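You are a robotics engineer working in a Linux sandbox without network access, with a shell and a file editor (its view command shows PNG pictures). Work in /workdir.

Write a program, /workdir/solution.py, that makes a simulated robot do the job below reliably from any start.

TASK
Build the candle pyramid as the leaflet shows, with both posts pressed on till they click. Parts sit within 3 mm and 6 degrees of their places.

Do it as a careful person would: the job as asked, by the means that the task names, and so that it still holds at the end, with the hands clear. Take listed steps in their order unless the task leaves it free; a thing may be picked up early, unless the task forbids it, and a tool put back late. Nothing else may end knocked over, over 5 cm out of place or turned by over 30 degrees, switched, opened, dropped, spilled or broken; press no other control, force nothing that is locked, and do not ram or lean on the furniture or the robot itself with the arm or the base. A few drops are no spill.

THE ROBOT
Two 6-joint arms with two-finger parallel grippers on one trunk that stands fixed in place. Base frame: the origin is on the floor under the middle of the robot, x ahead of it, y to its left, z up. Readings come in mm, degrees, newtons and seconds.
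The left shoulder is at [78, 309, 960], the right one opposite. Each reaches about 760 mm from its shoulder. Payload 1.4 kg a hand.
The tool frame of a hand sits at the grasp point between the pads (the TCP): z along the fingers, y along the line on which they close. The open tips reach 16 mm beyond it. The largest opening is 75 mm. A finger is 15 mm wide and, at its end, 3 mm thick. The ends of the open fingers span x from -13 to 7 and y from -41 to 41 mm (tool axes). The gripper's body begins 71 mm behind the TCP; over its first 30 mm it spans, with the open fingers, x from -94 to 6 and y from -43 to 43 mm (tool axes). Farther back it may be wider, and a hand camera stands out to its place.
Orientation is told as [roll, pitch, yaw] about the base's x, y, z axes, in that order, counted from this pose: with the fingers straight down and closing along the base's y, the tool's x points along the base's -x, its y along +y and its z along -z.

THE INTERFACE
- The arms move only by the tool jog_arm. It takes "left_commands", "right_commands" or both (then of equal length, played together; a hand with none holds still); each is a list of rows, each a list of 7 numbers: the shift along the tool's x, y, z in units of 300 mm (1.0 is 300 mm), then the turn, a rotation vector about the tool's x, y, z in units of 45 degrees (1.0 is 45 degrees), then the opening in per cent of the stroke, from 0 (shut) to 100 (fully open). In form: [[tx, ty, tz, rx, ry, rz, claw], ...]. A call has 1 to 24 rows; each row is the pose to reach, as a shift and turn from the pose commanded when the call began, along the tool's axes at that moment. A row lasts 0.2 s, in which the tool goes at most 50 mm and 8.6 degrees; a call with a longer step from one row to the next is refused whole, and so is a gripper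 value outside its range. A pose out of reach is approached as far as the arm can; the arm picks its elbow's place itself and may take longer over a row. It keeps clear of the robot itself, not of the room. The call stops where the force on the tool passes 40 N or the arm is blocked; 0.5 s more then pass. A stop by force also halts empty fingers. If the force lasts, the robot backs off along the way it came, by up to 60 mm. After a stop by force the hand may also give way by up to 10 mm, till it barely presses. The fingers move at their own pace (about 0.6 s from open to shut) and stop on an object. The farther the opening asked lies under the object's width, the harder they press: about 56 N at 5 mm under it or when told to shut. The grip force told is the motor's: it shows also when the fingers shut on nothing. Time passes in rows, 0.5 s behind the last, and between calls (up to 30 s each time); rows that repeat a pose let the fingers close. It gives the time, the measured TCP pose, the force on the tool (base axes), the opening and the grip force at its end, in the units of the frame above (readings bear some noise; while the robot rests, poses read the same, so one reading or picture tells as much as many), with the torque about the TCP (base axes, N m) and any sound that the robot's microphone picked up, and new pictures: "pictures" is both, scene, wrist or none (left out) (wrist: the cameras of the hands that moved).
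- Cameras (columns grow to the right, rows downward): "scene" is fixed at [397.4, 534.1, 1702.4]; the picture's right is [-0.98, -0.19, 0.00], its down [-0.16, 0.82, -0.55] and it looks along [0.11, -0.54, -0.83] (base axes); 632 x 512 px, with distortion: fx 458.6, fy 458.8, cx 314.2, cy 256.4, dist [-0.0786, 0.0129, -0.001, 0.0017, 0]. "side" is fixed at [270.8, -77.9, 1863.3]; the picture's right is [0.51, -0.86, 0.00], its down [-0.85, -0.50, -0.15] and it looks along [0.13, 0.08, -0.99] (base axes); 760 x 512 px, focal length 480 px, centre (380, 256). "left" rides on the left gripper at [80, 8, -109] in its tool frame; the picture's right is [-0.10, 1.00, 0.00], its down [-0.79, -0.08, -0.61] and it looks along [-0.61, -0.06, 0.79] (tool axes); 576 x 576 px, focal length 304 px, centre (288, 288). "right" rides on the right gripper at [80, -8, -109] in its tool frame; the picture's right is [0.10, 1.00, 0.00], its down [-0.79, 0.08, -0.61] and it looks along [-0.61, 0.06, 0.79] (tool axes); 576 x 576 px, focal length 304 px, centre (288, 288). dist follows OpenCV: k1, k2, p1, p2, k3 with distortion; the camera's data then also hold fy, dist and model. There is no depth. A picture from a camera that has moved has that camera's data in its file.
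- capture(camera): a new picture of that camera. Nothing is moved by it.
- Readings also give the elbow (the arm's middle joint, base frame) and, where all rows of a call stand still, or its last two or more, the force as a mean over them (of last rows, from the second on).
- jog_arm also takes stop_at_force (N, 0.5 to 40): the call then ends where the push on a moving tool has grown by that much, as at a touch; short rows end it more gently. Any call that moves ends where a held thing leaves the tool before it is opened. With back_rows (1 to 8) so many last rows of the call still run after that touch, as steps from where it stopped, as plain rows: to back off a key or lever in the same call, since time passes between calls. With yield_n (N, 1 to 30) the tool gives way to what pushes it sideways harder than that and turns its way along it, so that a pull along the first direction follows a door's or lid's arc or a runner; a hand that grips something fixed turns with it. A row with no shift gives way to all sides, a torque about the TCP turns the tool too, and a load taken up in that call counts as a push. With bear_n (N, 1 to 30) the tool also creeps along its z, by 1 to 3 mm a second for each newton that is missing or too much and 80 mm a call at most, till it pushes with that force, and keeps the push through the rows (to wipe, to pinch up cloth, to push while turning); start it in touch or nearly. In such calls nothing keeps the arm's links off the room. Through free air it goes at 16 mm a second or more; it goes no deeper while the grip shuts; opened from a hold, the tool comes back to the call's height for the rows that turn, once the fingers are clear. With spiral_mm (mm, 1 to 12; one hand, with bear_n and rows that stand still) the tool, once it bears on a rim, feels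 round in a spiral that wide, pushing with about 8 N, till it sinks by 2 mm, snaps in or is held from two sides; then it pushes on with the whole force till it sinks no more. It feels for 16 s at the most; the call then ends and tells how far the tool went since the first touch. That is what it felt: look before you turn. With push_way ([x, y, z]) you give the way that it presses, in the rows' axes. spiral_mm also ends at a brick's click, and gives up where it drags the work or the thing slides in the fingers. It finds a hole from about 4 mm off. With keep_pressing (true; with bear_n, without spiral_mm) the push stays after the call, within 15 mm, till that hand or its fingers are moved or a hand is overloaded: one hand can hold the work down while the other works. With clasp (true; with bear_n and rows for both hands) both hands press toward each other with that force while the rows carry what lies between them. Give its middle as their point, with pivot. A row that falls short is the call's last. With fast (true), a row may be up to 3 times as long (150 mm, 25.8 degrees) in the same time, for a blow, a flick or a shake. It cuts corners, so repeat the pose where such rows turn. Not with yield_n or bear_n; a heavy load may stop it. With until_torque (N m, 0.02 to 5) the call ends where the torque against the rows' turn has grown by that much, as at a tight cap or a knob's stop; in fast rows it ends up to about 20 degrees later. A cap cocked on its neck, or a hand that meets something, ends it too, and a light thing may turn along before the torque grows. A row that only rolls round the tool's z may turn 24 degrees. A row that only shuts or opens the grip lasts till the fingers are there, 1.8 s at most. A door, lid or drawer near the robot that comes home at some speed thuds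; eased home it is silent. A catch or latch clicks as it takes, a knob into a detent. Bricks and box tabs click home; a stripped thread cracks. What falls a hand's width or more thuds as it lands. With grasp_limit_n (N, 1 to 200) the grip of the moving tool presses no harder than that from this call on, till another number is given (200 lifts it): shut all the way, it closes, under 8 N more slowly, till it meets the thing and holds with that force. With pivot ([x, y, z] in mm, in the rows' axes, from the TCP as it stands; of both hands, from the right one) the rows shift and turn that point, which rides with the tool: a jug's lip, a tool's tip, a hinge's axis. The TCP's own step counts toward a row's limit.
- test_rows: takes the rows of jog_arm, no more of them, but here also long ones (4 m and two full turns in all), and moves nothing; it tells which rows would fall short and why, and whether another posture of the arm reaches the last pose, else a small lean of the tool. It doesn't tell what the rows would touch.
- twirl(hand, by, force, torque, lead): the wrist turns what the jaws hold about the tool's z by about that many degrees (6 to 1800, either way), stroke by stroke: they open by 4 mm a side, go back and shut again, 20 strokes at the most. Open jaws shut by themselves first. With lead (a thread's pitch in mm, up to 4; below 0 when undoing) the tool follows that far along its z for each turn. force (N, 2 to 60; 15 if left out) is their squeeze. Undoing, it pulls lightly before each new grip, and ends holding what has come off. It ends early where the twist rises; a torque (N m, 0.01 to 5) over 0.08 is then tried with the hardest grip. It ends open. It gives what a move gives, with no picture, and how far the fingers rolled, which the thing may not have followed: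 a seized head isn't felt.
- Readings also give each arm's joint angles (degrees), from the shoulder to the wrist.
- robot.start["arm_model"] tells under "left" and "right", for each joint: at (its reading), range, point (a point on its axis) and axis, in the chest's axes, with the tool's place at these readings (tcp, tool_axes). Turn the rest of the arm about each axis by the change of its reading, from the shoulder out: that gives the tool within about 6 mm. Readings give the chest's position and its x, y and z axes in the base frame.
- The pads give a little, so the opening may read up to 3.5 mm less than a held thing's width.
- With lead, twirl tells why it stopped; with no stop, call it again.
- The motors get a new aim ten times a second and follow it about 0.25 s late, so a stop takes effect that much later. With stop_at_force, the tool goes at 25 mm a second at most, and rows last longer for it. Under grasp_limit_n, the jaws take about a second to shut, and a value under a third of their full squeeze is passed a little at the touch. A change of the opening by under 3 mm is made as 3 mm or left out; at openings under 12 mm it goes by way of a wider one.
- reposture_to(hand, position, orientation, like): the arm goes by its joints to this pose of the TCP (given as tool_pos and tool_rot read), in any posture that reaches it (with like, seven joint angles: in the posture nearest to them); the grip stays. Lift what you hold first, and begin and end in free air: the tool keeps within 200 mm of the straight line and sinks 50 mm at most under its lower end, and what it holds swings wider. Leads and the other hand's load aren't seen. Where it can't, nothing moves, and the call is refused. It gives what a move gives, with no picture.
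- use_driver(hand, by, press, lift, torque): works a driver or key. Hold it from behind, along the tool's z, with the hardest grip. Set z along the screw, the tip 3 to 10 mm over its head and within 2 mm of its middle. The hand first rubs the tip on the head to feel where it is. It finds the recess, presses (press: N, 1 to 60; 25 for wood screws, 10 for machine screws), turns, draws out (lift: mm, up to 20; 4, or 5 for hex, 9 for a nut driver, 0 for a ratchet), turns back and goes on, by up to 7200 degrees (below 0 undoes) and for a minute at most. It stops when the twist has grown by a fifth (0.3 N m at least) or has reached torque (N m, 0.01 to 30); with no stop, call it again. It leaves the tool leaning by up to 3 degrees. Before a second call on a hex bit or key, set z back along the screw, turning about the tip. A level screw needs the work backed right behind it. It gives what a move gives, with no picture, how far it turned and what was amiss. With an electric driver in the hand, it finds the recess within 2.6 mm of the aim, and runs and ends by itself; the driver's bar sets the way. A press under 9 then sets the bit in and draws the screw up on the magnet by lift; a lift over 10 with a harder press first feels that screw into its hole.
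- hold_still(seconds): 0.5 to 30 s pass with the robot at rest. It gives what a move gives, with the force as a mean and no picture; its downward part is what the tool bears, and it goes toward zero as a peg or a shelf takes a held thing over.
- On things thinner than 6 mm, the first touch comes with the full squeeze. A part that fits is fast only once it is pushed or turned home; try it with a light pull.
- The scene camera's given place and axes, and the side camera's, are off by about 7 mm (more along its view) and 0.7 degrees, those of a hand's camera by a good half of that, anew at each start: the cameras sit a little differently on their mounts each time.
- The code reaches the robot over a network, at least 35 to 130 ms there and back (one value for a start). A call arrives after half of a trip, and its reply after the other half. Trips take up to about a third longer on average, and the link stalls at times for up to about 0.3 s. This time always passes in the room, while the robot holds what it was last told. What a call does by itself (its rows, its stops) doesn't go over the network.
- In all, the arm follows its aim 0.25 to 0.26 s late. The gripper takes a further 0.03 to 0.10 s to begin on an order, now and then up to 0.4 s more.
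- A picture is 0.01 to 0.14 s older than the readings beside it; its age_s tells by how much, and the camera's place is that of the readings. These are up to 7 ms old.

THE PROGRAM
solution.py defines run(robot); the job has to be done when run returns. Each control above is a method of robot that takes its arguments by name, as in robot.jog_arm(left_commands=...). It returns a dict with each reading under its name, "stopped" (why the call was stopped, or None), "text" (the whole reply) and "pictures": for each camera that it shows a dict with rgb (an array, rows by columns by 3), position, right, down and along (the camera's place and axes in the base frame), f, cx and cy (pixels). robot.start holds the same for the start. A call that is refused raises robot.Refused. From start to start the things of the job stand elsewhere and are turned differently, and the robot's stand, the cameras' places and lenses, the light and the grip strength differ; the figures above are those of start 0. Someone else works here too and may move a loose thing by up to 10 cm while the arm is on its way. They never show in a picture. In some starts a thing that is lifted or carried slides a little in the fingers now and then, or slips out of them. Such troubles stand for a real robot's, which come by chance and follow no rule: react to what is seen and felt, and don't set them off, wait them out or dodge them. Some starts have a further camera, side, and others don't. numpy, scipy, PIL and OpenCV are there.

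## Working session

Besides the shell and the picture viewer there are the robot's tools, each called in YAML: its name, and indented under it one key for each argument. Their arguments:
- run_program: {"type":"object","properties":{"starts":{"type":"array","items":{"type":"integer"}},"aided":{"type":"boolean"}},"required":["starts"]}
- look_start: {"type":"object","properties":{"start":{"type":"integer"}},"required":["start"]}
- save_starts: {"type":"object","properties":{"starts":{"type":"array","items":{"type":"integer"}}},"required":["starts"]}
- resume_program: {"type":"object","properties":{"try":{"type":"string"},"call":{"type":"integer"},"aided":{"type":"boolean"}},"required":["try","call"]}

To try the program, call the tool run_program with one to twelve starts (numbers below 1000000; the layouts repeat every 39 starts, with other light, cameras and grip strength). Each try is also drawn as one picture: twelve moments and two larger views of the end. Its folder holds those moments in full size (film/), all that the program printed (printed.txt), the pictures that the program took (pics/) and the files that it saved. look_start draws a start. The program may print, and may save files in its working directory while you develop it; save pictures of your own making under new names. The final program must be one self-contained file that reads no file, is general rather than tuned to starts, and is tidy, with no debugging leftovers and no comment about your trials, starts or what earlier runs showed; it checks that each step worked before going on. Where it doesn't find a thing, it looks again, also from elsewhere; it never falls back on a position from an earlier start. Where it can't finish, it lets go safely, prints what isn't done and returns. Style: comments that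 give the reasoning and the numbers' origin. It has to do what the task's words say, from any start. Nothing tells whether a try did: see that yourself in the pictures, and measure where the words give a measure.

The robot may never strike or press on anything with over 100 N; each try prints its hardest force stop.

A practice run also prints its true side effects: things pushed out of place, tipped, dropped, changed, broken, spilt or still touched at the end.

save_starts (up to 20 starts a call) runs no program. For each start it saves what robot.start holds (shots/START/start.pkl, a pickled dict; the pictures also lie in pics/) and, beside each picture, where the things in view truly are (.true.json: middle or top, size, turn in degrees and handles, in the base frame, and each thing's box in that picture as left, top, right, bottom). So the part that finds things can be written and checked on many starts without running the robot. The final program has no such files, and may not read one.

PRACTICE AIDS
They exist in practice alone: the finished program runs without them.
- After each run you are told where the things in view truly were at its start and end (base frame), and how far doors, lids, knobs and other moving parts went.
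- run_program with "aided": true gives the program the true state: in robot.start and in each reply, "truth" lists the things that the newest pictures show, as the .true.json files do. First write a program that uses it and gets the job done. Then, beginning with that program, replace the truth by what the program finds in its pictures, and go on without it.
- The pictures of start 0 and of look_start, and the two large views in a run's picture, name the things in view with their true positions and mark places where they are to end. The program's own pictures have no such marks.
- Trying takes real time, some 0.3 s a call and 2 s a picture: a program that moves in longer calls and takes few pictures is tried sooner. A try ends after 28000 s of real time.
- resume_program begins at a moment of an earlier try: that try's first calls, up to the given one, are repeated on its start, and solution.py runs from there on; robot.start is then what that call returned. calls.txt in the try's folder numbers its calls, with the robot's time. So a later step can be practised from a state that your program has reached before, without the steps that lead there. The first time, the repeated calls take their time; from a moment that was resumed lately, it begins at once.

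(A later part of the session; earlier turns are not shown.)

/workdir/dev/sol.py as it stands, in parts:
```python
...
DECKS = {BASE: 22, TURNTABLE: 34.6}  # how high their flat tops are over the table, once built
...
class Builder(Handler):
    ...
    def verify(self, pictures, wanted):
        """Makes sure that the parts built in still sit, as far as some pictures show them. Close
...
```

run_program:
  starts: [499,539,541,521,527,393,498,476,480,407]
  aided: true

```text
start 499: the program ran to its end; ended at 2528 s after 1167 calls; force stops 0; side effects: none; picture: runs/047_start499/film.png
truly, at the start (base frame, mm): pyramid base middle [521.0, 10.0, 761.0], turned -91.0 degrees; brass candle cup middle [340.0, 373.0, 756.0], turned 42.0 degrees; pyramid candle middle [462.0, 358.0, 786.0], turned -91.0 degrees; brass candle cup middle [391.0, 299.0, 762.0], turned -91.0 degrees; pyramid candle middle [461.0, 298.0, 786.0], turned -91.0 degrees; brass candle cup middle [390.0, 239.0, 762.0], turned -91.0 degrees; pyramid candle middle [460.0, 238.0, 786.0], turned -91.0 degrees; brass candle cup middle [372.0, 51.0, 753.0], turned -89.0 degrees; pyramid candle middle [460.0, 178.0, 786.0], turned -91.0 degrees; turntable middle [414.0, -247.0, 769.0], turned 91.0 degrees; carol singer middle [329.0, -289.0, 766.0], turned -120.0 degrees; carol singer middle [544.0, -172.0, 775.0], turned -140.0 degrees; carol singer middle [408.0, -354.0, 775.0], turned 84.0 degrees; cross bar middle [505.0, -255.0, 758.0], turned -90.0 degrees; spindle middle [600.0, -336.0, 839.0], turned -90.0 degrees; fan wheel middle [586.0, 267.0, 768.0], turned -91.0 degrees
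truly, at the end (base frame, mm): pyramid base middle [521.0, 10.0, 761.0], turned -91.0 degrees; brass candle cup middle [592.0, 64.0, 775.0], turned 133.0 degrees; pyramid candle middle [462.0, 358.0, 786.0], turned -91.0 degrees; brass candle cup middle [450.0, -44.0, 775.0], turned -127.0 degrees; pyramid candle middle [461.0, 298.0, 786.0], turned -91.0 degrees; brass candle cup middle [452.0, 66.0, 775.0], turned -129.0 degrees; pyramid candle middle [460.0, 238.0, 786.0], turned -91.0 degrees; brass candle cup middle [590.0, -47.0, 775.0], turned -112.0 degrees; pyramid candle middle [460.0, 178.0, 786.0], turned -91.0 degrees; turntable middle [521.0, 10.0, 788.0], turned 111.0 degrees; carol singer middle [563.0, -53.0, 771.0], turned 1.0 degrees; carol singer middle [495.0, 30.0, 801.0], turned -162.0 degrees; carol singer middle [551.0, 22.0, 801.0], turned 112.0 degrees; cross bar middle [505.0, -255.0, 758.0], turned -90.0 degrees; spindle middle [600.0, -336.0, 839.0], turned -90.0 degrees; fan wheel middle [586.0, 267.0, 768.0], turned -91.0 degrees
Looking again, as the cup is not where it was.
Looking again, as a singer is not in its seat.
Looking again, as a singer is not in its seat.
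Looking again, as the singer is not where it was.
Looking again, as no arm can bring a singer to its place.
Looking again, as no arm can bring a singer to its place.
Looking again, as no arm can bring a singer to its place.
Looking again, as no arm can bring a singer to its place.
Looking again, as no arm can bring a singer to its place.
Looking again, as no arm can bring a singer to its place.
Looking again, as no arm can bring a singer to its place.
Looking again, as no arm can bring a singer to its place.
Looking again, as no arm can bring a singer to its place.
ution.py", line 2135, in run
    _run0(robot)
    ~~~~~^^^^^^^
  File "solution.py", line 2085, in run
    builder.build()
    ~~~~~~~~~~~~~^^
  File "solution.py", line 2046, in build
    checkpoint(self, seat)
    ~~~~~~~~~~^^^^^^^^^^^^
  File "solution.py", line 2220, in checkpoint
    if late: raise TimeoutError('dev limit')
             ^^^^^^^^^^^^^^^^^^^^^^^^^^^^^^^
TimeoutError: dev limit

1167 JUDGE worst 0.9 BAD pyramid candle off 293 tilt 0; BAD pyramid candle off 233 tilt 0; BAD pyramid candle off 174 tilt 0; BAD pyramid candle off 1
calls 1168 pics 408 real 2775 cpu 414

start 539: the program ran to its end; ended at 1444 s after 711 calls; force stops 0; side effects: none; picture: runs/047_start539/film.png
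truly, at the start (base frame, mm): pyramid base middle [500.0, -36.0, 761.0], turned 175.0 degrees; brass candle cup middle [423.0, 368.0, 756.0], turned 103.0 degrees; pyramid candle middle [395.0, 315.0, 786.0], turned -90.0 degrees; brass candle cup middle [486.0, 341.0, 762.0], turned 95.0 degrees; pyramid candle middle [395.0, 255.0, 786.0], turned -90.0 degrees; brass candle cup middle [321.0, 4.0, 753.0], turned -110.0 degrees; pyramid candle middle [395.0, 195.0, 786.0], turned -90.0 degrees; brass candle cup middle [317.0, 222.0, 762.0], turned -21.0 degrees; pyramid candle middle [395.0, 135.0, 786.0], turned -90.0 degrees; turntable middle [352.0, -247.0, 769.0], turned -90.0 degrees; carol singer middle [278.0, -393.0, 766.0], turned 161.0 degrees; carol singer middle [353.0, -392.0, 775.0], turned -63.0 degrees; carol singer middle [422.0, -146.0, 749.0], turned -151.0 degrees; cross bar middle [467.0, -315.0, 758.0], turned -104.0 degrees; spindle middle [550.0, -386.0, 839.0], turned -90.0 degrees; fan wheel middle [523.0, 208.0, 769.0], turned 84.0 degrees
truly, at the end (base frame, mm): pyramid base middle [500.0, -36.0, 761.0], turned 175.0 degrees; brass candle cup middle [561.0, 29.0, 775.0], turned -4.0 degrees; pyramid candle middle [395.0, 315.0, 786.0], turned -90.0 degrees; brass candle cup middle [440.0, -101.0, 775.0], turned 37.0 degrees; pyramid candle middle [395.0, 255.0, 786.0], turned -90.0 degrees; brass candle cup middle [550.0, -110.0, 775.0], turned -138.0 degrees; pyramid candle middle [395.0, 195.0, 786.0], turned -90.0 degrees; brass candle cup middle [451.0, 38.0, 775.0], turned -44.0 degrees; pyramid candle middle [395.0, 135.0, 786.0], turned -90.0 degrees; turntable middle [500.0, -36.0, 788.0], turned -85.0 degrees; carol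 singer middle [467.0, -39.0, 801.0], turned -145.0 degrees; carol singer middle [520.0, -63.0, 801.0], turned 1.0 degrees; carol singer middle [514.0, -6.0, 801.0], turned -134.0 degrees; cross bar middle [467.0, -315.0, 758.0], turned -104.0 degrees; spindle middle [550.0, -386.0, 839.0], turned -90.0 degrees; fan wheel middle [523.0, 208.0, 769.0], turned 84.0 degrees
Looking again, as a singer is not in its seat.
Looking again, as a singer is not in its seat.
The candle pyramid is built.
711 JUDGE worst 1.5 BAD pyramid candle off 283 tilt 0; BAD pyramid candle off 225 tilt 0; BAD pyramid candle off 168 tilt 0; BAD pyramid candle off 11
calls 712 pics 213 real 1904 cpu 222

start 541: the program ran to its end; ended at 1449 s after 729 calls; force stops 0; side effects: none; picture: runs/047_start541/film.png
truly, at the start (base frame, mm): pyramid base middle [428.0, 19.0, 761.0], turned -91.0 degrees; brass candle cup middle [275.0, 365.0, 762.0], turned -90.0 degrees; pyramid candle middle [345.0, 365.0, 786.0], turned -90.0 degrees; brass candle cup middle [275.0, 305.0, 762.0], turned -90.0 degrees; pyramid candle middle [345.0, 305.0, 786.0], turned -90.0 degrees; brass candle cup middle [261.0, 110.0, 753.0], turned -167.0 degrees; pyramid candle middle [345.0, 245.0, 786.0], turned -90.0 degrees; brass candle cup middle [252.0, 238.0, 762.0], turned 180.0 degrees; pyramid candle middle [345.0, 185.0, 786.0], turned -90.0 degrees; turntable middle [302.0, -197.0, 769.0], turned -90.0 degrees; carol singer middle [312.0, -387.0, 766.0], turned -72.0 degrees; carol singer middle [243.0, -300.0, 775.0], turned -46.0 degrees; carol singer middle [298.0, -345.0, 775.0], turned 130.0 degrees; cross bar middle [390.0, -204.0, 758.0], turned 95.0 degrees; spindle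 middle [500.0, -336.0, 839.0], turned -90.0 degrees; fan wheel middle [470.0, 275.0, 768.0], turned -90.0 degrees
truly, at the end (base frame, mm): pyramid base middle [428.0, 19.0, 761.0], turned -91.0 degrees; brass candle cup middle [358.0, -35.0, 775.0], turned 165.0 degrees; pyramid candle middle [345.0, 365.0, 786.0], turned -90.0 degrees; brass candle cup middle [359.0, 75.0, 775.0], turned -120.0 degrees; pyramid candle middle [345.0, 305.0, 786.0], turned -90.0 degrees; brass candle cup middle [499.0, 73.0, 775.0], turned -128.0 degrees; pyramid candle middle [345.0, 245.0, 786.0], turned -90.0 degrees; brass candle cup middle [498.0, -37.0, 775.0], turned 130.0 degrees; pyramid candle middle [345.0, 185.0, 786.0], turned -90.0 degrees; turntable middle [428.0, 19.0, 788.0], turned -1.0 degrees; carol singer middle [457.0, 35.0, 801.0], turned 24.0 degrees; carol singer middle [400.0, 35.0, 801.0], turned 74.0 degrees; carol singer middle [428.0, -14.0, 801.0], turned -161.0 degrees; cross bar middle [390.0, -204.0, 758.0], turned 95.0 degrees; spindle middle [500.0, -336.0, 839.0], turned -90.0 degrees; fan wheel middle [470.0, 275.0, 768.0], turned -90.0 degrees
Looking again, as the turntable is not where it was.
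Looking again, as the right arm stopped: the turntable has slipped out.
Looking again, as the right arm's goal is blocked.
Looking again, as a singer is not in its seat.
The candle pyramid is built.
729 JUDGE worst 1.1 BAD pyramid candle off 291 tilt 0; BAD pyramid candle off 232 tilt 0; BAD pyramid candle off 172 tilt 0; BAD pyramid candle off 11
calls 730 pics 237 real 1938 cpu 256

start 521: the program ran to its end; ended at 1191 s after 584 calls; force stops 0; side effects: none; picture: runs/047_start521/film.png
truly, at the start (base frame, mm): pyramid base middle [523.0, 21.0, 761.0], turned -3.0 degrees; brass candle cup middle [365.0, 382.0, 762.0], turned -12.0 degrees; pyramid candle middle [445.0, 365.0, 786.0], turned -90.0 degrees; brass candle cup middle [326.0, 183.0, 753.0], turned 96.0 degrees; pyramid candle middle [445.0, 305.0, 786.0], turned -90.0 degrees; brass candle cup middle [386.0, 231.0, 762.0], turned -112.0 degrees; pyramid candle middle [445.0, 245.0, 786.0], turned -90.0 degrees; brass candle cup middle [361.0, 99.0, 753.0], turned 125.0 degrees; pyramid candle middle [445.0, 185.0, 786.0], turned -90.0 degrees; turntable middle [376.0, -201.0, 769.0], turned -85.0 degrees; carol singer middle [395.0, -296.0, 775.0], turned -123.0 degrees; carol singer middle [490.0, -403.0, 750.0], turned -174.0 degrees; carol singer middle [447.0, -297.0, 775.0], turned -50.0 degrees; cross bar middle [493.0, -226.0, 758.0], turned 104.0 degrees; spindle middle [586.0, -323.0, 839.0], turned -85.0 degrees; fan wheel middle [570.0, 275.0, 768.0], turned -90.0 degrees
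truly, at the end (base frame, mm): pyramid base middle [523.0, 21.0, 761.0], turned -3.0 degrees; brass candle cup middle [465.0, -47.0, 775.0], turned -71.0 degrees; pyramid candle middle [445.0, 365.0, 786.0], turned -90.0 degrees; brass candle cup middle [574.0, -51.0, 775.0], turned 54.0 degrees; pyramid candle middle [445.0, 305.0, 786.0], turned -90.0 degrees; brass candle cup middle [581.0, 88.0, 775.0], turned -125.0 degrees; pyramid candle middle [445.0, 245.0, 786.0], turned -90.0 degrees; brass candle cup middle [471.0, 94.0, 775.0], turned 133.0 degrees; pyramid candle middle [445.0, 185.0, 786.0], turned -90.0 degrees; turntable middle [523.0, 20.0, 788.0], turned -25.0 degrees; carol singer middle [509.0, -10.0, 801.0], turned 17.0 degrees; carol singer middle [556.0, 23.0, 801.0], turned 8.0 degrees; carol singer middle [504.0, 47.0, 801.0], turned -22.0 degrees; cross bar middle [493.0, -226.0, 758.0], turned 104.0 degrees; spindle middle [586.0, -323.0, 839.0], turned -85.0 degrees; fan wheel middle [570.0, 275.0, 768.0], turned -90.0 degrees
Looking again, as the turntable is not where it was.
Looking again, as a singer is not in its seat.
The candle pyramid is built.
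584 JUDGE worst 1.2 BAD pyramid candle off 274 tilt 0; BAD pyramid candle off 214 tilt 0; BAD pyramid candle off 156 tilt 0; BAD pyramid candle off 98
calls 585 pics 182 real 1606 cpu 178

start 527: the program ran to its end; ended at 1079 s after 545 calls; force stops 0; side effects: none; picture: runs/047_start527/film.png
truly, at the start (base frame, mm): pyramid base middle [476.0, -69.0, 761.0], turned -90.0 degrees; brass candle cup middle [279.0, 262.0, 753.0], turned -75.0 degrees; pyramid candle middle [395.0, 265.0, 786.0], turned -90.0 degrees; brass candle cup middle [417.0, 335.0, 753.0], turned 30.0 degrees; pyramid candle middle [395.0, 205.0, 786.0], turned -90.0 degrees; brass candle cup middle [293.0, 154.0, 762.0], turned 171.0 degrees; pyramid candle middle [395.0, 145.0, 786.0], turned -90.0 degrees; brass candle cup middle [304.0, 78.0, 762.0], turned 25.0 degrees; pyramid candle middle [395.0, 85.0, 786.0], turned -90.0 degrees; turntable middle [374.0, -302.0, 769.0], turned 92.0 degrees; carol singer middle [292.0, -463.0, 775.0], turned 60.0 degrees; carol singer middle [507.0, -267.0, 775.0], turned 57.0 degrees; carol singer middle [481.0, -509.0, 750.0], turned 3.0 degrees; cross bar middle [455.0, -355.0, 758.0], turned -90.0 degrees; spindle middle [550.0, -436.0, 839.0], turned -90.0 degrees; fan wheel middle [520.0, 175.0, 768.0], turned -90.0 degrees
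truly, at the end (base frame, mm): pyramid base middle [476.0, -68.0, 761.0], turned -90.0 degrees; brass candle cup middle [407.0, -123.0, 775.0], turned -119.0 degrees; pyramid candle middle [395.0, 265.0, 786.0], turned -90.0 degrees; brass candle cup middle [407.0, -13.0, 775.0], turned -17.0 degrees; pyramid candle middle [395.0, 205.0, 786.0], turned -90.0 degrees; brass candle cup middle [546.0, -124.0, 775.0], turned 120.0 degrees; pyramid candle middle [395.0, 145.0, 786.0], turned -90.0 degrees; brass candle cup middle [547.0, -14.0, 775.0], turned -3.0 degrees; pyramid candle middle [395.0, 85.0, 786.0], turned -90.0 degrees; turntable middle [477.0, -68.0, 788.0], turned 124.0 degrees; carol singer middle [479.0, -101.0, 801.0], turned -158.0 degrees; carol singer middle [447.0, -54.0, 801.0], turned 71.0 degrees; carol singer middle [504.0, -49.0, 801.0], turned 5.0 degrees; cross bar middle [455.0, -355.0, 758.0], turned -90.0 degrees; spindle middle [550.0, -436.0, 839.0], turned -90.0 degrees; fan wheel middle [520.0, 175.0, 768.0], turned -90.0 degrees
Looking again, as a singer is not in its seat.
The candle pyramid is built.
545 JUDGE worst 1.5 BAD pyramid candle off 279 tilt 0; BAD pyramid candle off 220 tilt 0; BAD pyramid candle off 160 tilt 0; BAD pyramid candle off 10
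calls 546 pics 163 real 1534 cpu 181

start 393: the program ran to its end; ended at 1238 s after 599 calls; force stops 0; side effects: none; picture: runs/047_start393/film.png
truly, at the start (base frame, mm): pyramid base middle [437.0, 15.0, 761.0], turned -96.0 degrees; brass candle cup middle [268.0, 408.0, 753.0], turned -165.0 degrees; pyramid candle middle [345.0, 365.0, 786.0], turned -90.0 degrees; brass candle cup middle [225.0, 328.0, 756.0], turned -129.0 degrees; pyramid candle middle [345.0, 305.0, 786.0], turned -90.0 degrees; brass candle cup middle [275.0, 245.0, 762.0], turned -90.0 degrees; pyramid candle middle [345.0, 245.0, 786.0], turned -90.0 degrees; brass candle cup middle [256.0, 160.0, 762.0], turned 150.0 degrees; pyramid candle middle [345.0, 185.0, 786.0], turned -90.0 degrees; turntable middle [278.0, -233.0, 769.0], turned 153.0 degrees; carol singer middle [537.0, -406.0, 759.0], turned 10.0 degrees; carol singer middle [335.0, -328.0, 775.0], turned -153.0 degrees; carol singer middle [446.0, -346.0, 775.0], turned 134.0 degrees; cross bar middle [405.0, -255.0, 758.0], turned -90.0 degrees; spindle middle [500.0, -336.0, 839.0], turned -90.0 degrees; fan wheel middle [470.0, 275.0, 768.0], turned -90.0 degrees
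truly, at the end (base frame, mm): pyramid base middle [437.0, 15.0, 761.0], turned -96.0 degrees; brass candle cup middle [268.0, 408.0, 753.0], turned -165.0 degrees; pyramid candle middle [345.0, 365.0, 786.0], turned -90.0 degrees; brass candle cup middle [225.0, 328.0, 756.0], turned -129.0 degrees; pyramid candle middle [345.0, 305.0, 786.0], turned -90.0 degrees; brass candle cup middle [275.0, 245.0, 762.0], turned -90.0 degrees; pyramid candle middle [345.0, 245.0, 786.0], turned -90.0 degrees; brass candle cup middle [256.0, 160.0, 762.0], turned 149.0 degrees; pyramid candle middle [345.0, 185.0, 786.0], turned -90.0 degrees; turntable middle [437.0, 16.0, 788.0], turned 144.0 degrees; carol singer middle [538.0, -407.0, 759.0], turned 9.0 degrees; carol singer middle [335.0, -328.0, 775.0], turned -153.0 degrees; carol singer middle [446.0, -346.0, 775.0], turned 134.0 degrees; cross bar middle [438.0, 16.0, 921.0], turned -96.0 degrees; spindle middle [438.0, 16.0, 878.0], turned -52.0 degrees; fan wheel middle [439.0, 16.0, 972.0], turned -139.0 degrees
The fan's hub stands 1.9 mm off the pyramid's axis.
The candle pyramid is built.
599 JUDGE worst 2.2 BAD brass candle cup off 348 tilt 0; BAD brass candle cup off 292 tilt 54; BAD brass candle cup off 195 tilt 0; BAD brass candle c
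calls 600 pics 153 real 1873 cpu 127

start 498: the program ran to its end; ended at 1256 s after 616 calls; force stops 0; side effects: none; picture: runs/047_start498/film.png
truly, at the start (base frame, mm): pyramid base middle [365.0, -36.0, 761.0], turned -88.0 degrees; brass candle cup middle [253.0, 360.0, 756.0], turned -6.0 degrees; pyramid candle middle [295.0, 315.0, 786.0], turned -90.0 degrees; brass candle cup middle [225.0, 255.0, 762.0], turned -90.0 degrees; pyramid candle middle [295.0, 255.0, 786.0], turned -90.0 degrees; brass candle cup middle [203.0, 195.0, 762.0], turned -23.0 degrees; pyramid candle middle [295.0, 195.0, 786.0], turned -90.0 degrees; brass candle cup middle [195.0, 133.0, 762.0], turned -87.0 degrees; pyramid candle middle [295.0, 135.0, 786.0], turned -90.0 degrees; turntable middle [205.0, -254.0, 769.0], turned -110.0 degrees; carol singer middle [240.0, -435.0, 766.0], turned 98.0 degrees; carol singer middle [384.0, -210.0, 775.0], turned -176.0 degrees; carol singer middle [270.0, -355.0, 775.0], turned -89.0 degrees; cross bar middle [344.0, -289.0, 758.0], turned -89.0 degrees; spindle middle [440.0, -369.0, 839.0], turned -89.0 degrees; fan wheel middle [500.0, 270.0, 768.0], turned -6.0 degrees
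truly, at the end (base frame, mm): pyramid base middle [365.0, -36.0, 761.0], turned -88.0 degrees; brass candle cup middle [253.0, 360.0, 756.0], turned -6.0 degrees; pyramid candle middle [295.0, 315.0, 786.0], turned -90.0 degrees; brass candle cup middle [225.0, 255.0, 762.0], turned -90.0 degrees; pyramid candle middle [295.0, 255.0, 786.0], turned -90.0 degrees; brass candle cup middle [203.0, 195.0, 762.0], turned -23.0 degrees; pyramid candle middle [295.0, 195.0, 786.0], turned -90.0 degrees; brass candle cup middle [195.0, 133.0, 762.0], turned -87.0 degrees; pyramid candle middle [295.0, 135.0, 786.0], turned -90.0 degrees; turntable middle [365.0, -36.0, 788.0], turned -98.0 degrees; carol singer middle [240.0, -435.0, 766.0], turned 98.0 degrees; carol singer middle [384.0, -210.0, 775.0], turned -176.0 degrees; carol singer middle [270.0, -355.0, 775.0], turned -89.0 degrees; cross bar middle [365.0, -37.0, 921.0], turned 92.0 degrees; spindle middle [365.0, -37.0, 878.0], turned -40.0 degrees; fan wheel middle [366.0, -38.0, 972.0], turned -57.0 degrees
The fan's hub stands 2.1 mm off the pyramid's axis.
The candle pyramid is built.
616 JUDGE worst 2.2 BAD brass candle cup off 346 tilt 54; BAD brass candle cup off 248 tilt 0; BAD brass candle cup off 200 tilt 0; BAD brass candle c
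calls 617 pics 155 real 1663 cpu 120

start 476: the program ran to its end; ended at 1074 s after 543 calls; force stops 0; side effects: none; picture: runs/047_start476/film.png
truly, at the start (base frame, mm): pyramid base middle [486.0, 57.0, 761.0], turned -173.0 degrees; brass candle cup middle [396.0, 438.0, 762.0], turned -61.0 degrees; pyramid candle middle [471.0, 416.0, 786.0], turned -89.0 degrees; brass candle cup middle [531.0, 362.0, 762.0], turned 129.0 degrees; pyramid candle middle [472.0, 356.0, 786.0], turned -89.0 degrees; brass candle cup middle [405.0, 307.0, 762.0], turned -128.0 degrees; pyramid candle middle [474.0, 296.0, 786.0], turned -89.0 degrees; brass candle cup middle [546.0, 228.0, 762.0], turned 28.0 degrees; pyramid candle middle [475.0, 236.0, 786.0], turned -89.0 degrees; turntable middle [452.0, -147.0, 769.0], turned -90.0 degrees; carol singer middle [396.0, -311.0, 775.0], turned 15.0 degrees; carol singer middle [605.0, -253.0, 775.0], turned 70.0 degrees; carol singer middle [447.0, -319.0, 775.0], turned -104.0 degrees; cross bar middle [555.0, -205.0, 758.0], turned -90.0 degrees; spindle middle [650.0, -286.0, 839.0], turned -90.0 degrees; fan wheel middle [667.0, 379.0, 768.0], turned 5.0 degrees
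truly, at the end (base frame, mm): pyramid base middle [486.0, 57.0, 761.0], turned -173.0 degrees; brass candle cup middle [396.0, 438.0, 762.0], turned -61.0 degrees; pyramid candle middle [471.0, 416.0, 786.0], turned -89.0 degrees; brass candle cup middle [531.0, 362.0, 762.0], turned 129.0 degrees; pyramid candle middle [472.0, 356.0, 786.0], turned -89.0 degrees; brass candle cup middle [405.0, 307.0, 762.0], turned -128.0 degrees; pyramid candle middle [474.0, 296.0, 786.0], turned -89.0 degrees; brass candle cup middle [546.0, 228.0, 762.0], turned 28.0 degrees; pyramid candle middle [475.0, 236.0, 786.0], turned -89.0 degrees; turntable middle [486.0, 58.0, 788.0], turned -77.0 degrees; carol singer middle [396.0, -311.0, 775.0], turned 15.0 degrees; carol singer middle [605.0, -253.0, 775.0], turned 70.0 degrees; carol singer middle [447.0, -319.0, 775.0], turned -104.0 degrees; cross bar middle [486.0, 57.0, 921.0], turned -173.0 degrees; spindle middle [486.0, 56.0, 878.0], turned -52.0 degrees; fan wheel middle [486.0, 55.0, 972.0], turned -34.0 degrees
The fan's hub stands 2.0 mm off the pyramid's axis.
The candle pyramid is built.
543 JUDGE worst 2.0 BAD brass candle cup off 320 tilt 0; BAD brass candle cup off 229 tilt 0; BAD brass candle cup off 189 tilt 0; BAD brass candle cu
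calls 544 pics 141 real 1430 cpu 99

start 480: the program ran to its end; ended at 1618 s after 822 calls; force stops 0; side effects: none; picture: runs/047_start480/film.png
truly, at the start (base frame, mm): pyramid base middle [454.0, 53.0, 761.0], turned -90.0 degrees; brass candle cup middle [277.0, 424.0, 753.0], turned 37.0 degrees; pyramid candle middle [402.0, 415.0, 786.0], turned -90.0 degrees; brass candle cup middle [354.0, 435.0, 762.0], turned -113.0 degrees; pyramid candle middle [401.0, 355.0, 786.0], turned -90.0 degrees; brass candle cup middle [339.0, 206.0, 762.0], turned 3.0 degrees; pyramid candle middle [401.0, 295.0, 786.0], turned -90.0 degrees; brass candle cup middle [303.0, 114.0, 753.0], turned 24.0 degrees; pyramid candle middle [400.0, 235.0, 786.0], turned -90.0 degrees; turntable middle [352.0, -147.0, 769.0], turned -90.0 degrees; carol singer middle [395.0, -246.0, 775.0], turned -134.0 degrees; carol singer middle [343.0, -245.0, 775.0], turned 156.0 degrees; carol singer middle [519.0, -367.0, 749.0], turned 171.0 degrees; cross bar middle [455.0, -205.0, 758.0], turned -90.0 degrees; spindle middle [550.0, -286.0, 839.0], turned -90.0 degrees; fan wheel middle [526.0, 324.0, 768.0], turned -90.0 degrees
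truly, at the end (base frame, mm): pyramid base middle [454.0, 53.0, 761.0], turned -90.0 degrees; brass candle cup middle [277.0, 424.0, 753.0], turned 37.0 degrees; pyramid candle middle [402.0, 415.0, 786.0], turned -90.0 degrees; brass candle cup middle [354.0, 435.0, 762.0], turned -113.0 degrees; pyramid candle middle [401.0, 355.0, 786.0], turned -90.0 degrees; brass candle cup middle [339.0, 206.0, 762.0], turned 3.0 degrees; pyramid candle middle [401.0, 295.0, 786.0], turned -90.0 degrees; brass candle cup middle [303.0, 114.0, 753.0], turned 24.0 degrees; pyramid candle middle [400.0, 235.0, 786.0], turned -90.0 degrees; turntable middle [454.0, 53.0, 788.0], turned -66.0 degrees; carol singer middle [395.0, -246.0, 775.0], turned -134.0 degrees; carol singer middle [343.0, -245.0, 775.0], turned 156.0 degrees; carol singer middle [519.0, -367.0, 749.0], turned 171.0 degrees; cross bar middle [454.0, 53.0, 921.0], turned -90.0 degrees; spindle middle [455.0, 53.0, 878.0], turned -60.0 degrees; fan wheel middle [456.0, 54.0, 972.0], turned -121.0 degrees
Looking again, as the post does not go in.
The fan's hub stands 1.2 mm off the pyramid's axis.
The candle pyramid is built.
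822 JUDGE worst 2.2 BAD brass candle cup off 334 tilt 0; BAD brass candle cup off 329 tilt 0; BAD brass candle cup off 109 tilt 0; BAD brass candle cu
calls 823 pics 229 real 2140 cpu 200

start 407: the program ran to its end; ended at 1283 s after 649 calls; force stops 0; side effects: none; picture: runs/047_start407/film.png
truly, at the start (base frame, mm): pyramid base middle [431.0, 113.0, 761.0], turned 7.0 degrees; brass candle cup middle [269.0, 486.0, 762.0], turned 17.0 degrees; pyramid candle middle [345.0, 465.0, 786.0], turned -90.0 degrees; brass candle cup middle [226.0, 416.0, 757.0], turned 61.0 degrees; pyramid candle middle [345.0, 405.0, 786.0], turned -90.0 degrees; brass candle cup middle [291.0, 350.0, 762.0], turned 24.0 degrees; pyramid candle middle [345.0, 345.0, 786.0], turned -90.0 degrees; brass candle cup middle [275.0, 285.0, 762.0], turned -90.0 degrees; pyramid candle middle [345.0, 285.0, 786.0], turned -90.0 degrees; turntable middle [302.0, -97.0, 769.0], turned -90.0 degrees; carol singer middle [370.0, -215.0, 775.0], turned -34.0 degrees; carol singer middle [325.0, -263.0, 775.0], turned -149.0 degrees; carol singer middle [314.0, -199.0, 775.0], turned -141.0 degrees; cross bar middle [427.0, -164.0, 758.0], turned -93.0 degrees; spindle middle [500.0, -236.0, 839.0], turned -90.0 degrees; fan wheel middle [470.0, 375.0, 768.0], turned -90.0 degrees
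truly, at the end (base frame, mm): pyramid base middle [431.0, 113.0, 761.0], turned 7.0 degrees; brass candle cup middle [269.0, 486.0, 762.0], turned 17.0 degrees; pyramid candle middle [345.0, 465.0, 786.0], turned -90.0 degrees; brass candle cup middle [226.0, 416.0, 757.0], turned 61.0 degrees; pyramid candle middle [345.0, 405.0, 786.0], turned -90.0 degrees; brass candle cup middle [291.0, 350.0, 762.0], turned 24.0 degrees; pyramid candle middle [345.0, 345.0, 786.0], turned -90.0 degrees; brass candle cup middle [275.0, 285.0, 762.0], turned -90.0 degrees; pyramid candle middle [345.0, 285.0, 786.0], turned -90.0 degrees; turntable middle [431.0, 113.0, 788.0], turned -53.0 degrees; carol singer middle [370.0, -215.0, 775.0], turned -34.0 degrees; carol singer middle [325.0, -263.0, 775.0], turned -149.0 degrees; carol singer middle [314.0, -199.0, 775.0], turned -141.0 degrees; cross bar middle [431.0, 114.0, 921.0], turned 7.0 degrees; spindle middle [431.0, 114.0, 878.0], turned -42.0 degrees; fan wheel middle [432.0, 115.0, 972.0], turned -126.0 degrees
The fan's hub stands 2.1 mm off the pyramid's axis.
The candle pyramid is built.
649 JUDGE worst 2.2 BAD brass candle cup off 326 tilt 0; BAD brass candle cup off 280 tilt 31; BAD brass candle cup off 191 tilt 0; BAD brass candle c
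calls 650 pics 163 real 1649 cpu 116
```

```bash
cd /workdir
for r in 393 498 476 480 407; do echo == $r; grep -h "GAUGE" runs/047_start$r/trace.txt | awk '{printf "%s %s%s %s | ", $3,$4,$5,$7}'; echo; grep -c gauge runs/047_start$r/trace.txt;  grep gauge runs/047_start$r/trace.txt | tail -4 | cut -c1-50; done; grep -h "TRUTH\|SABOT\|HITCH" runs/047_start{499,539,541,521,527}/trace.txt | cut -c1-170
```

```text
== 393
first [0.7-2.4 2.54 | fix1.4 [-2.40.8 2.54 | fix1.4 [1.5-2.6 2.98 | fix0.6 [1.2-2.7 2.98 | fix1.4 [-1.90.2 1.92 | fix1.4 [-0.7-1.1 1.29 | spoil [-2.5-1.6 2.96 | fix0.6 [1.2-1.5 1.91 | fix1.0 [0.8-1.3 1.57 | spoil [1.90.0 1.86 | fix1.4 [1.81.7 2.50 | fix0.6 [2.30.8 2.39 | 
13
528   gauge [-1.9 -0.2 233.4] 0.83 227 70
549   gauge [-1.6 -1.9 233.3] 0.79 246 16
571   gauge [-2.2 -1.0 233.4] 0.75 242 17
579   gauge [-1.6 -1.0 233.4] 0.77 236 55
== 498
first [2.0-0.7 2.06 | fix1.4 [-0.6-2.1 2.20 | fix1.0 [0.7-1.4 1.55 | spoil [2.42.1 3.14 | fix0.6 [2.51.3 2.85 | fix1.4 [-2.2-2.4 3.27 | fix1.4 [2.70.9 2.83 | fix1.4 [0.0-2.2 2.19 | fix1.0 [-0.2-2.5 2.50 | fix1.0 [0.9-1.7 1.89 | spoil [-2.2-2.3 3.14 | fix1.4 [2.4-1.6 2.86 | 
14
539   gauge [2.2 2.2 233.4] 0.76 243 74
564   gauge [-2.4 1.6 233.4] 0.72 132 111
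573   gauge [-2.4 1.8 233.3] 0.75 199 129
596   gauge [-1.1 1.8 233.3] 0.78 243 50
== 476
first [-0.0-2.1 2.15 | fix1.0 [-1.7-2.0 2.65 | fix1.0 [-1.6-2.8 3.20 | fix0.6 [-1.6-3.2 3.64 | fix1.0 [-1.5-2.4 2.83 | fix1.0 [-2.2-2.8 3.52 | fix1.4 [-0.4-2.2 2.23 | fix1.0 [-1.1-2.2 2.42 | fix1.4 [-0.1-2.0 2.01 | fix0.6 [-0.6-1.8 1.91 | 
11
468   gauge [-2.0 1.3 233.7] 0.74 239 34
492   gauge [-2.0 0.3 233.4] 0.76 200 115
515   gauge [-1.7 0.8 233.3] 0.74 241 48
524   gauge [-1.9 0.4 232.8] 0.80 241 48
== 480
first [2.3-1.0 2.51 | fix1.4 [0.0-1.1 1.14 | spoil [1.5-2.4 2.77 | fix0.6 [1.5-0.1 1.48 | spoil [-2.5-1.9 3.15 | fix1.0 [-1.50.2 1.54 | spoil [-2.22.3 3.14 | fix0.6 [-0.31.3 1.31 | spoil [-0.32.8 2.83 | fix1.0 [1.11.9 2.22 | fix1.0 [1.91.9 2.67 | fix0.6 [1.31.5 1.99 | fix0.6 [1.51.8 2.38 | fix1.4 [0.5-2.2 2.20 | 
16
749   gauge [-1.5 -1.8 233.3] 0.75 224 77
772   gauge [-0.5 2.1 233.1] 0.73 241 14
779   gauge [-0.8 2.2 233.2] 0.76 242 54
802   gauge [-1.2 0.1 233.4] 0.75 197 118
== 407
first [1.9-1.8 2.68 | fix1.0 [1.7-1.6 2.35 | fix1.0 [1.2-1.2 1.70 | spoil [1.50.2 1.51 | fix0.6 [1.60.7 1.74 | spoil [-2.42.1 3.17 | fix1.0 [-2.11.1 2.42 | fix1.0 [-0.20.8 0.80 | spoil [1.71.4 2.19 | fix1.0 [1.5-1.8 2.34 | fix1.4 [1.0-1.7 1.96 | fix1.4 [-0.0-1.6 1.58 | spoil [-1.5-2.5 2.92 | fix1.4 [1.70.8 1.87 | 
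16
580   gauge [-2.3 1.8 233.4] 0.78 229 66
601   gauge [0.6 -1.8 233.5] 0.74 245 48
608   gauge [0.9 -1.9 233.2] 0.79 146 144
630   gauge [1.8 -1.1 233.3] 0.73 207 74
152 HITCH the cup is not where it was
394 SABOTAGE [557.0 28.6 807.5] [0.6 0.8 0.0]
399 TRUTH ([517.0 -22.0 801.0] 0) ([544.0 -172.0 775.0] 0) ([578.0 46.0 792.0] 72)
409 HITCH a singer is not in its seat
577 SABOTAGE [519.9 -25.5 810.9] [0.5 -0.9 0.0]
583 TRUTH ([564.0 -51.0 776.0] 106) ([495.0 30.0 801.0] 0) ([551.0 22.0 801.0] 0)
592 HITCH a singer is not in its seat
656 HITCH the singer is not where it was
712 HITCH no arm can bring a singer to its place
762 HITCH no arm can bring a singer to its place
813 HITCH no arm can bring a singer to its place
864 HITCH no arm can bring a singer to its place
914 HITCH no arm can bring a singer to its place
965 HITCH no arm can bring a singer to its place
1015 HITCH no arm can bring a singer to its place
1066 HITCH no arm can bring a singer to its place
1116 HITCH no arm can bring a singer to its place
371 SABOTAGE [530.0 -62.8 812.6] [1.0 -0.3 0.0]
376 TRUTH ([278.0 -393.0 766.0] 0) ([566.0 -72.0 776.0] 107) ([510.0 -5.0 801.0] 0)
386 HITCH a singer is not in its seat
548 SABOTAGE [513.3 -12.3 808.7] [0.4 -0.9 0.0]
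553 TRUTH ([468.0 -44.0 801.0] 0) ([523.0 -61.0 801.0] 1) ([517.0 -30.0 796.0] 59)
561 HITCH a singer is not in its seat
214 HITCH the turntable is not where it was
284 HITCH the right arm stopped: the turntable has slipped out
448 HITCH the right arm's goal is blocked
586 SABOTAGE [428.8 -6.1 813.8] [0.1 1.0 0.0]
591 TRUTH ([457.0 36.0 801.0] 0) ([400.0 36.0 801.0] 0) ([475.0 -23.0 771.0] 90)
601 HITCH a singer is not in its seat
233 HITCH the turntable is not where it was
409 SABOTAGE [555.6 16.6 806.9] [-0.4 -0.9 0.0]
414 TRUTH ([505.0 -7.0 801.0] 0) ([556.0 19.0 801.0] 0) ([447.0 -297.0 775.0] 0)
461 SABOTAGE [498.0 -12.6 808.6] [-1.0 -0.2 0.0]
466 TRUTH ([447.0 8.0 776.0] 107) ([556.0 19.0 801.0] 0) ([507.0 49.0 801.0] 0)
475 HITCH a singer is not in its seat
374 SABOTAGE [505.6 -50.7 807.3] [-0.5 0.9 0.0]
379 TRUTH ([477.0 -102.0 801.0] 0) ([507.0 -267.0 775.0] 0) ([504.0 -52.0 801.0] 0)
432 SABOTAGE [498.1 -40.4 811.2] [-0.7 0.7 0.0]
437 TRUTH ([478.0 -101.0 801.0] 0) ([447.0 -54.0 801.0] 0) ([496.0 -38.0 801.0] 0)
446 HITCH a singer is not in its seat
```

```bash
cd /workdir; awk '$1>=583 && $1<=765' runs/047_start499/trace.txt | grep -v "sits" | cut -c1-130 | head -50; echo; grep -B22 "post does not go in" runs/047_start480/trace.txt | cut -c1-110; echo; grep -B6 -A8 "goal is blocked" runs/047_start541/trace.txt | grep -v sits | cut -c1-110
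```

```text
583 TRUTH ([564.0 -51.0 776.0] 106) ([495.0 30.0 801.0] 0) ([551.0 22.0 801.0] 0)
583   turn 0 0.46
583   track 0.61
592   turn 0 0.98
592   track 0.65
592 HITCH a singer is not in its seat
636   turn 0.00 3.12
636   track 0.63
644   turn 0 1.30
644   track 0.63
644   stock fan [0.7 0.1 -0.1] 0.72 511
644   stock post [-0.9 -0.3 0.9] 0.75 924
644   stock post [-2.3 -1.6 1.6] 0.70 998
644   stock spindle [0.5 -1.0 -0.1] 0.73 421
644   stock candle [0.5 0.1 -0.5] 0.59 217
644   stock candle [0.9 -0.3 0.6] 0.59 213
644   stock candle [-0.5 -0.6 -0.1] 0.55 214
644   stock candle [0.7 -0.1 0.3] 0.55 230
644   stock bar [-0.5 -1.0 0.1] 0.78 880
644   stock singer [-1.1 2.3 1.6] 0.22 635
649 found singer [563.0 -49.4 774.9] 106.13 0.54
649 == singer call 649
649 plan singer [563.0 -49.4 774.9] 106.13 28.30
649   right tilt 96.00 stop
653   locate [-0.0 -0.2 -0.2] 0.61 774.67
656   locate [-0.7 -1.6 -0.4] 0.20 774.26
656 HITCH the singer is not where it was
700   turn 0.00 3.22
700   track 0.67
707   turn 0 1.23
707   track 0.66
707   stock fan [-0.8 -0.2 0.9] 0.71 459
707   stock post [0.5 -0.3 -0.2] 0.72 990
707   stock post [0.7 0.1 -0.2] 0.70 749
707   stock spindle [2.4 -0.6 -1.2] 0.70 498
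707   stock candle [-0.2 -0.8 0.4] 0.57 220
707   stock candle [-0.7 0.7 0.4] 0.60 224
707   stock candle [0.0 -0.1 0.1] 0.53 229
707   stock candle [-0.8 -0.2 1.1] 0.56 212
707   stock bar [0.3 0.1 0.2] 0.78 856
707   stock singer [2.3 -1.2 -1.8] 0.48 662
712 found singer [563.5 -51.5 770.3] 89.89 0.62
712 == singer call 712
712 plan singer [563.5 -51.5 770.3] 89.89 inf
712 HITCH no arm can bring a singer to its place
754   turn 0.00 2.99
754   track 0.61
762   turn 0 1.33
762   track 0.67
762   stock fan [0.4 1.9 -0.5] 0.73 473

265   track 0.60 0.52 [-0.6 -0.3 -0.1 -0.1 0.2 -0.0]
265   look [0.0 0.5 19.2 -1.3 1.2 -0.3]
268   load 0.55 [0.3 -0.0 -0.1 0.1 0.4 -0.0] 4
268   track 0.59 0.55 [0.0 0.0 -0.1 -0.0 0.0 -0.0]
268   look [-2.3 -1.2 31.9 -1.8 1.8 -0.3]
272   load 0.54 [-1.3 0.1 0.3 -0.1 -0.5 0.0] 4
272   track 0.61 0.56 [0.1 0.1 -0.5 0.1 -0.2 -0.0]
272   look [-7.9 2.6 26.4 0.9 0.2 0.7]
275   load 0.53 [-0.9 0.0 -0.3 0.0 0.3 -0.0] 4
275   track 0.60 0.54 [-0.2 -0.1 -0.3 0.2 -0.2 0.0]
275   look [-1.1 1.7 23.0 0.5 -0.6 0.3]
276   mouth [2.6 2.5 5.4 0.3 -0.9 0.1]
277   mouth [2.8 2.9 5.1 0.4 -1.0 0.0]
278   sunk [2.8 2.7 4.9 0.2 -0.7 0.2]
279   again [4.2 3.0 4.3 0.3 -0.7 0.1]
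280   relaxed [5.1 4.1 5.0 0.2 -0.9 0.1]
282   load 0.52 [0.2 -0.1 -0.5 -0.0 1.3 -0.0] 4
282   track 0.59 0.54 [-0.7 -0.4 -0.6 -0.0 0.1 0.0]
282   look [0.8 1.8 19.0 -0.5 0.4 0.1]
285   load 0.49 [-0.1 0.0 -0.2 0.0 0.1 -0.0] 4
285   track 0.60 0.54 [-0.3 -0.2 -0.2 -0.0 0.1 -0.0]
285   look [-2.7 -0.7 27.9 -1.0 1.1 0.1]
285 HITCH the post does not go in

439   sunk [2.1 1.7 -4.3 -1.7 -0.6 0.2]
440   again [0.9 1.3 -8.2 -1.9 -0.2 0.3]
441   again [0.7 1.1 -9.3 -2.0 -0.1 0.3]
442   again [0.6 1.3 -9.6 -2.0 -0.2 0.3]
443   again [0.4 1.3 -10.1 -2.1 -0.1 0.4]
444   relaxed [0.7 0.8 -9.7 -1.9 -0.0 0.3]
448 HITCH the right arm's goal is blocked
495   turn 0.00 3.33
495   track 0.69
502   turn 0 0.87
502   track 0.65
```

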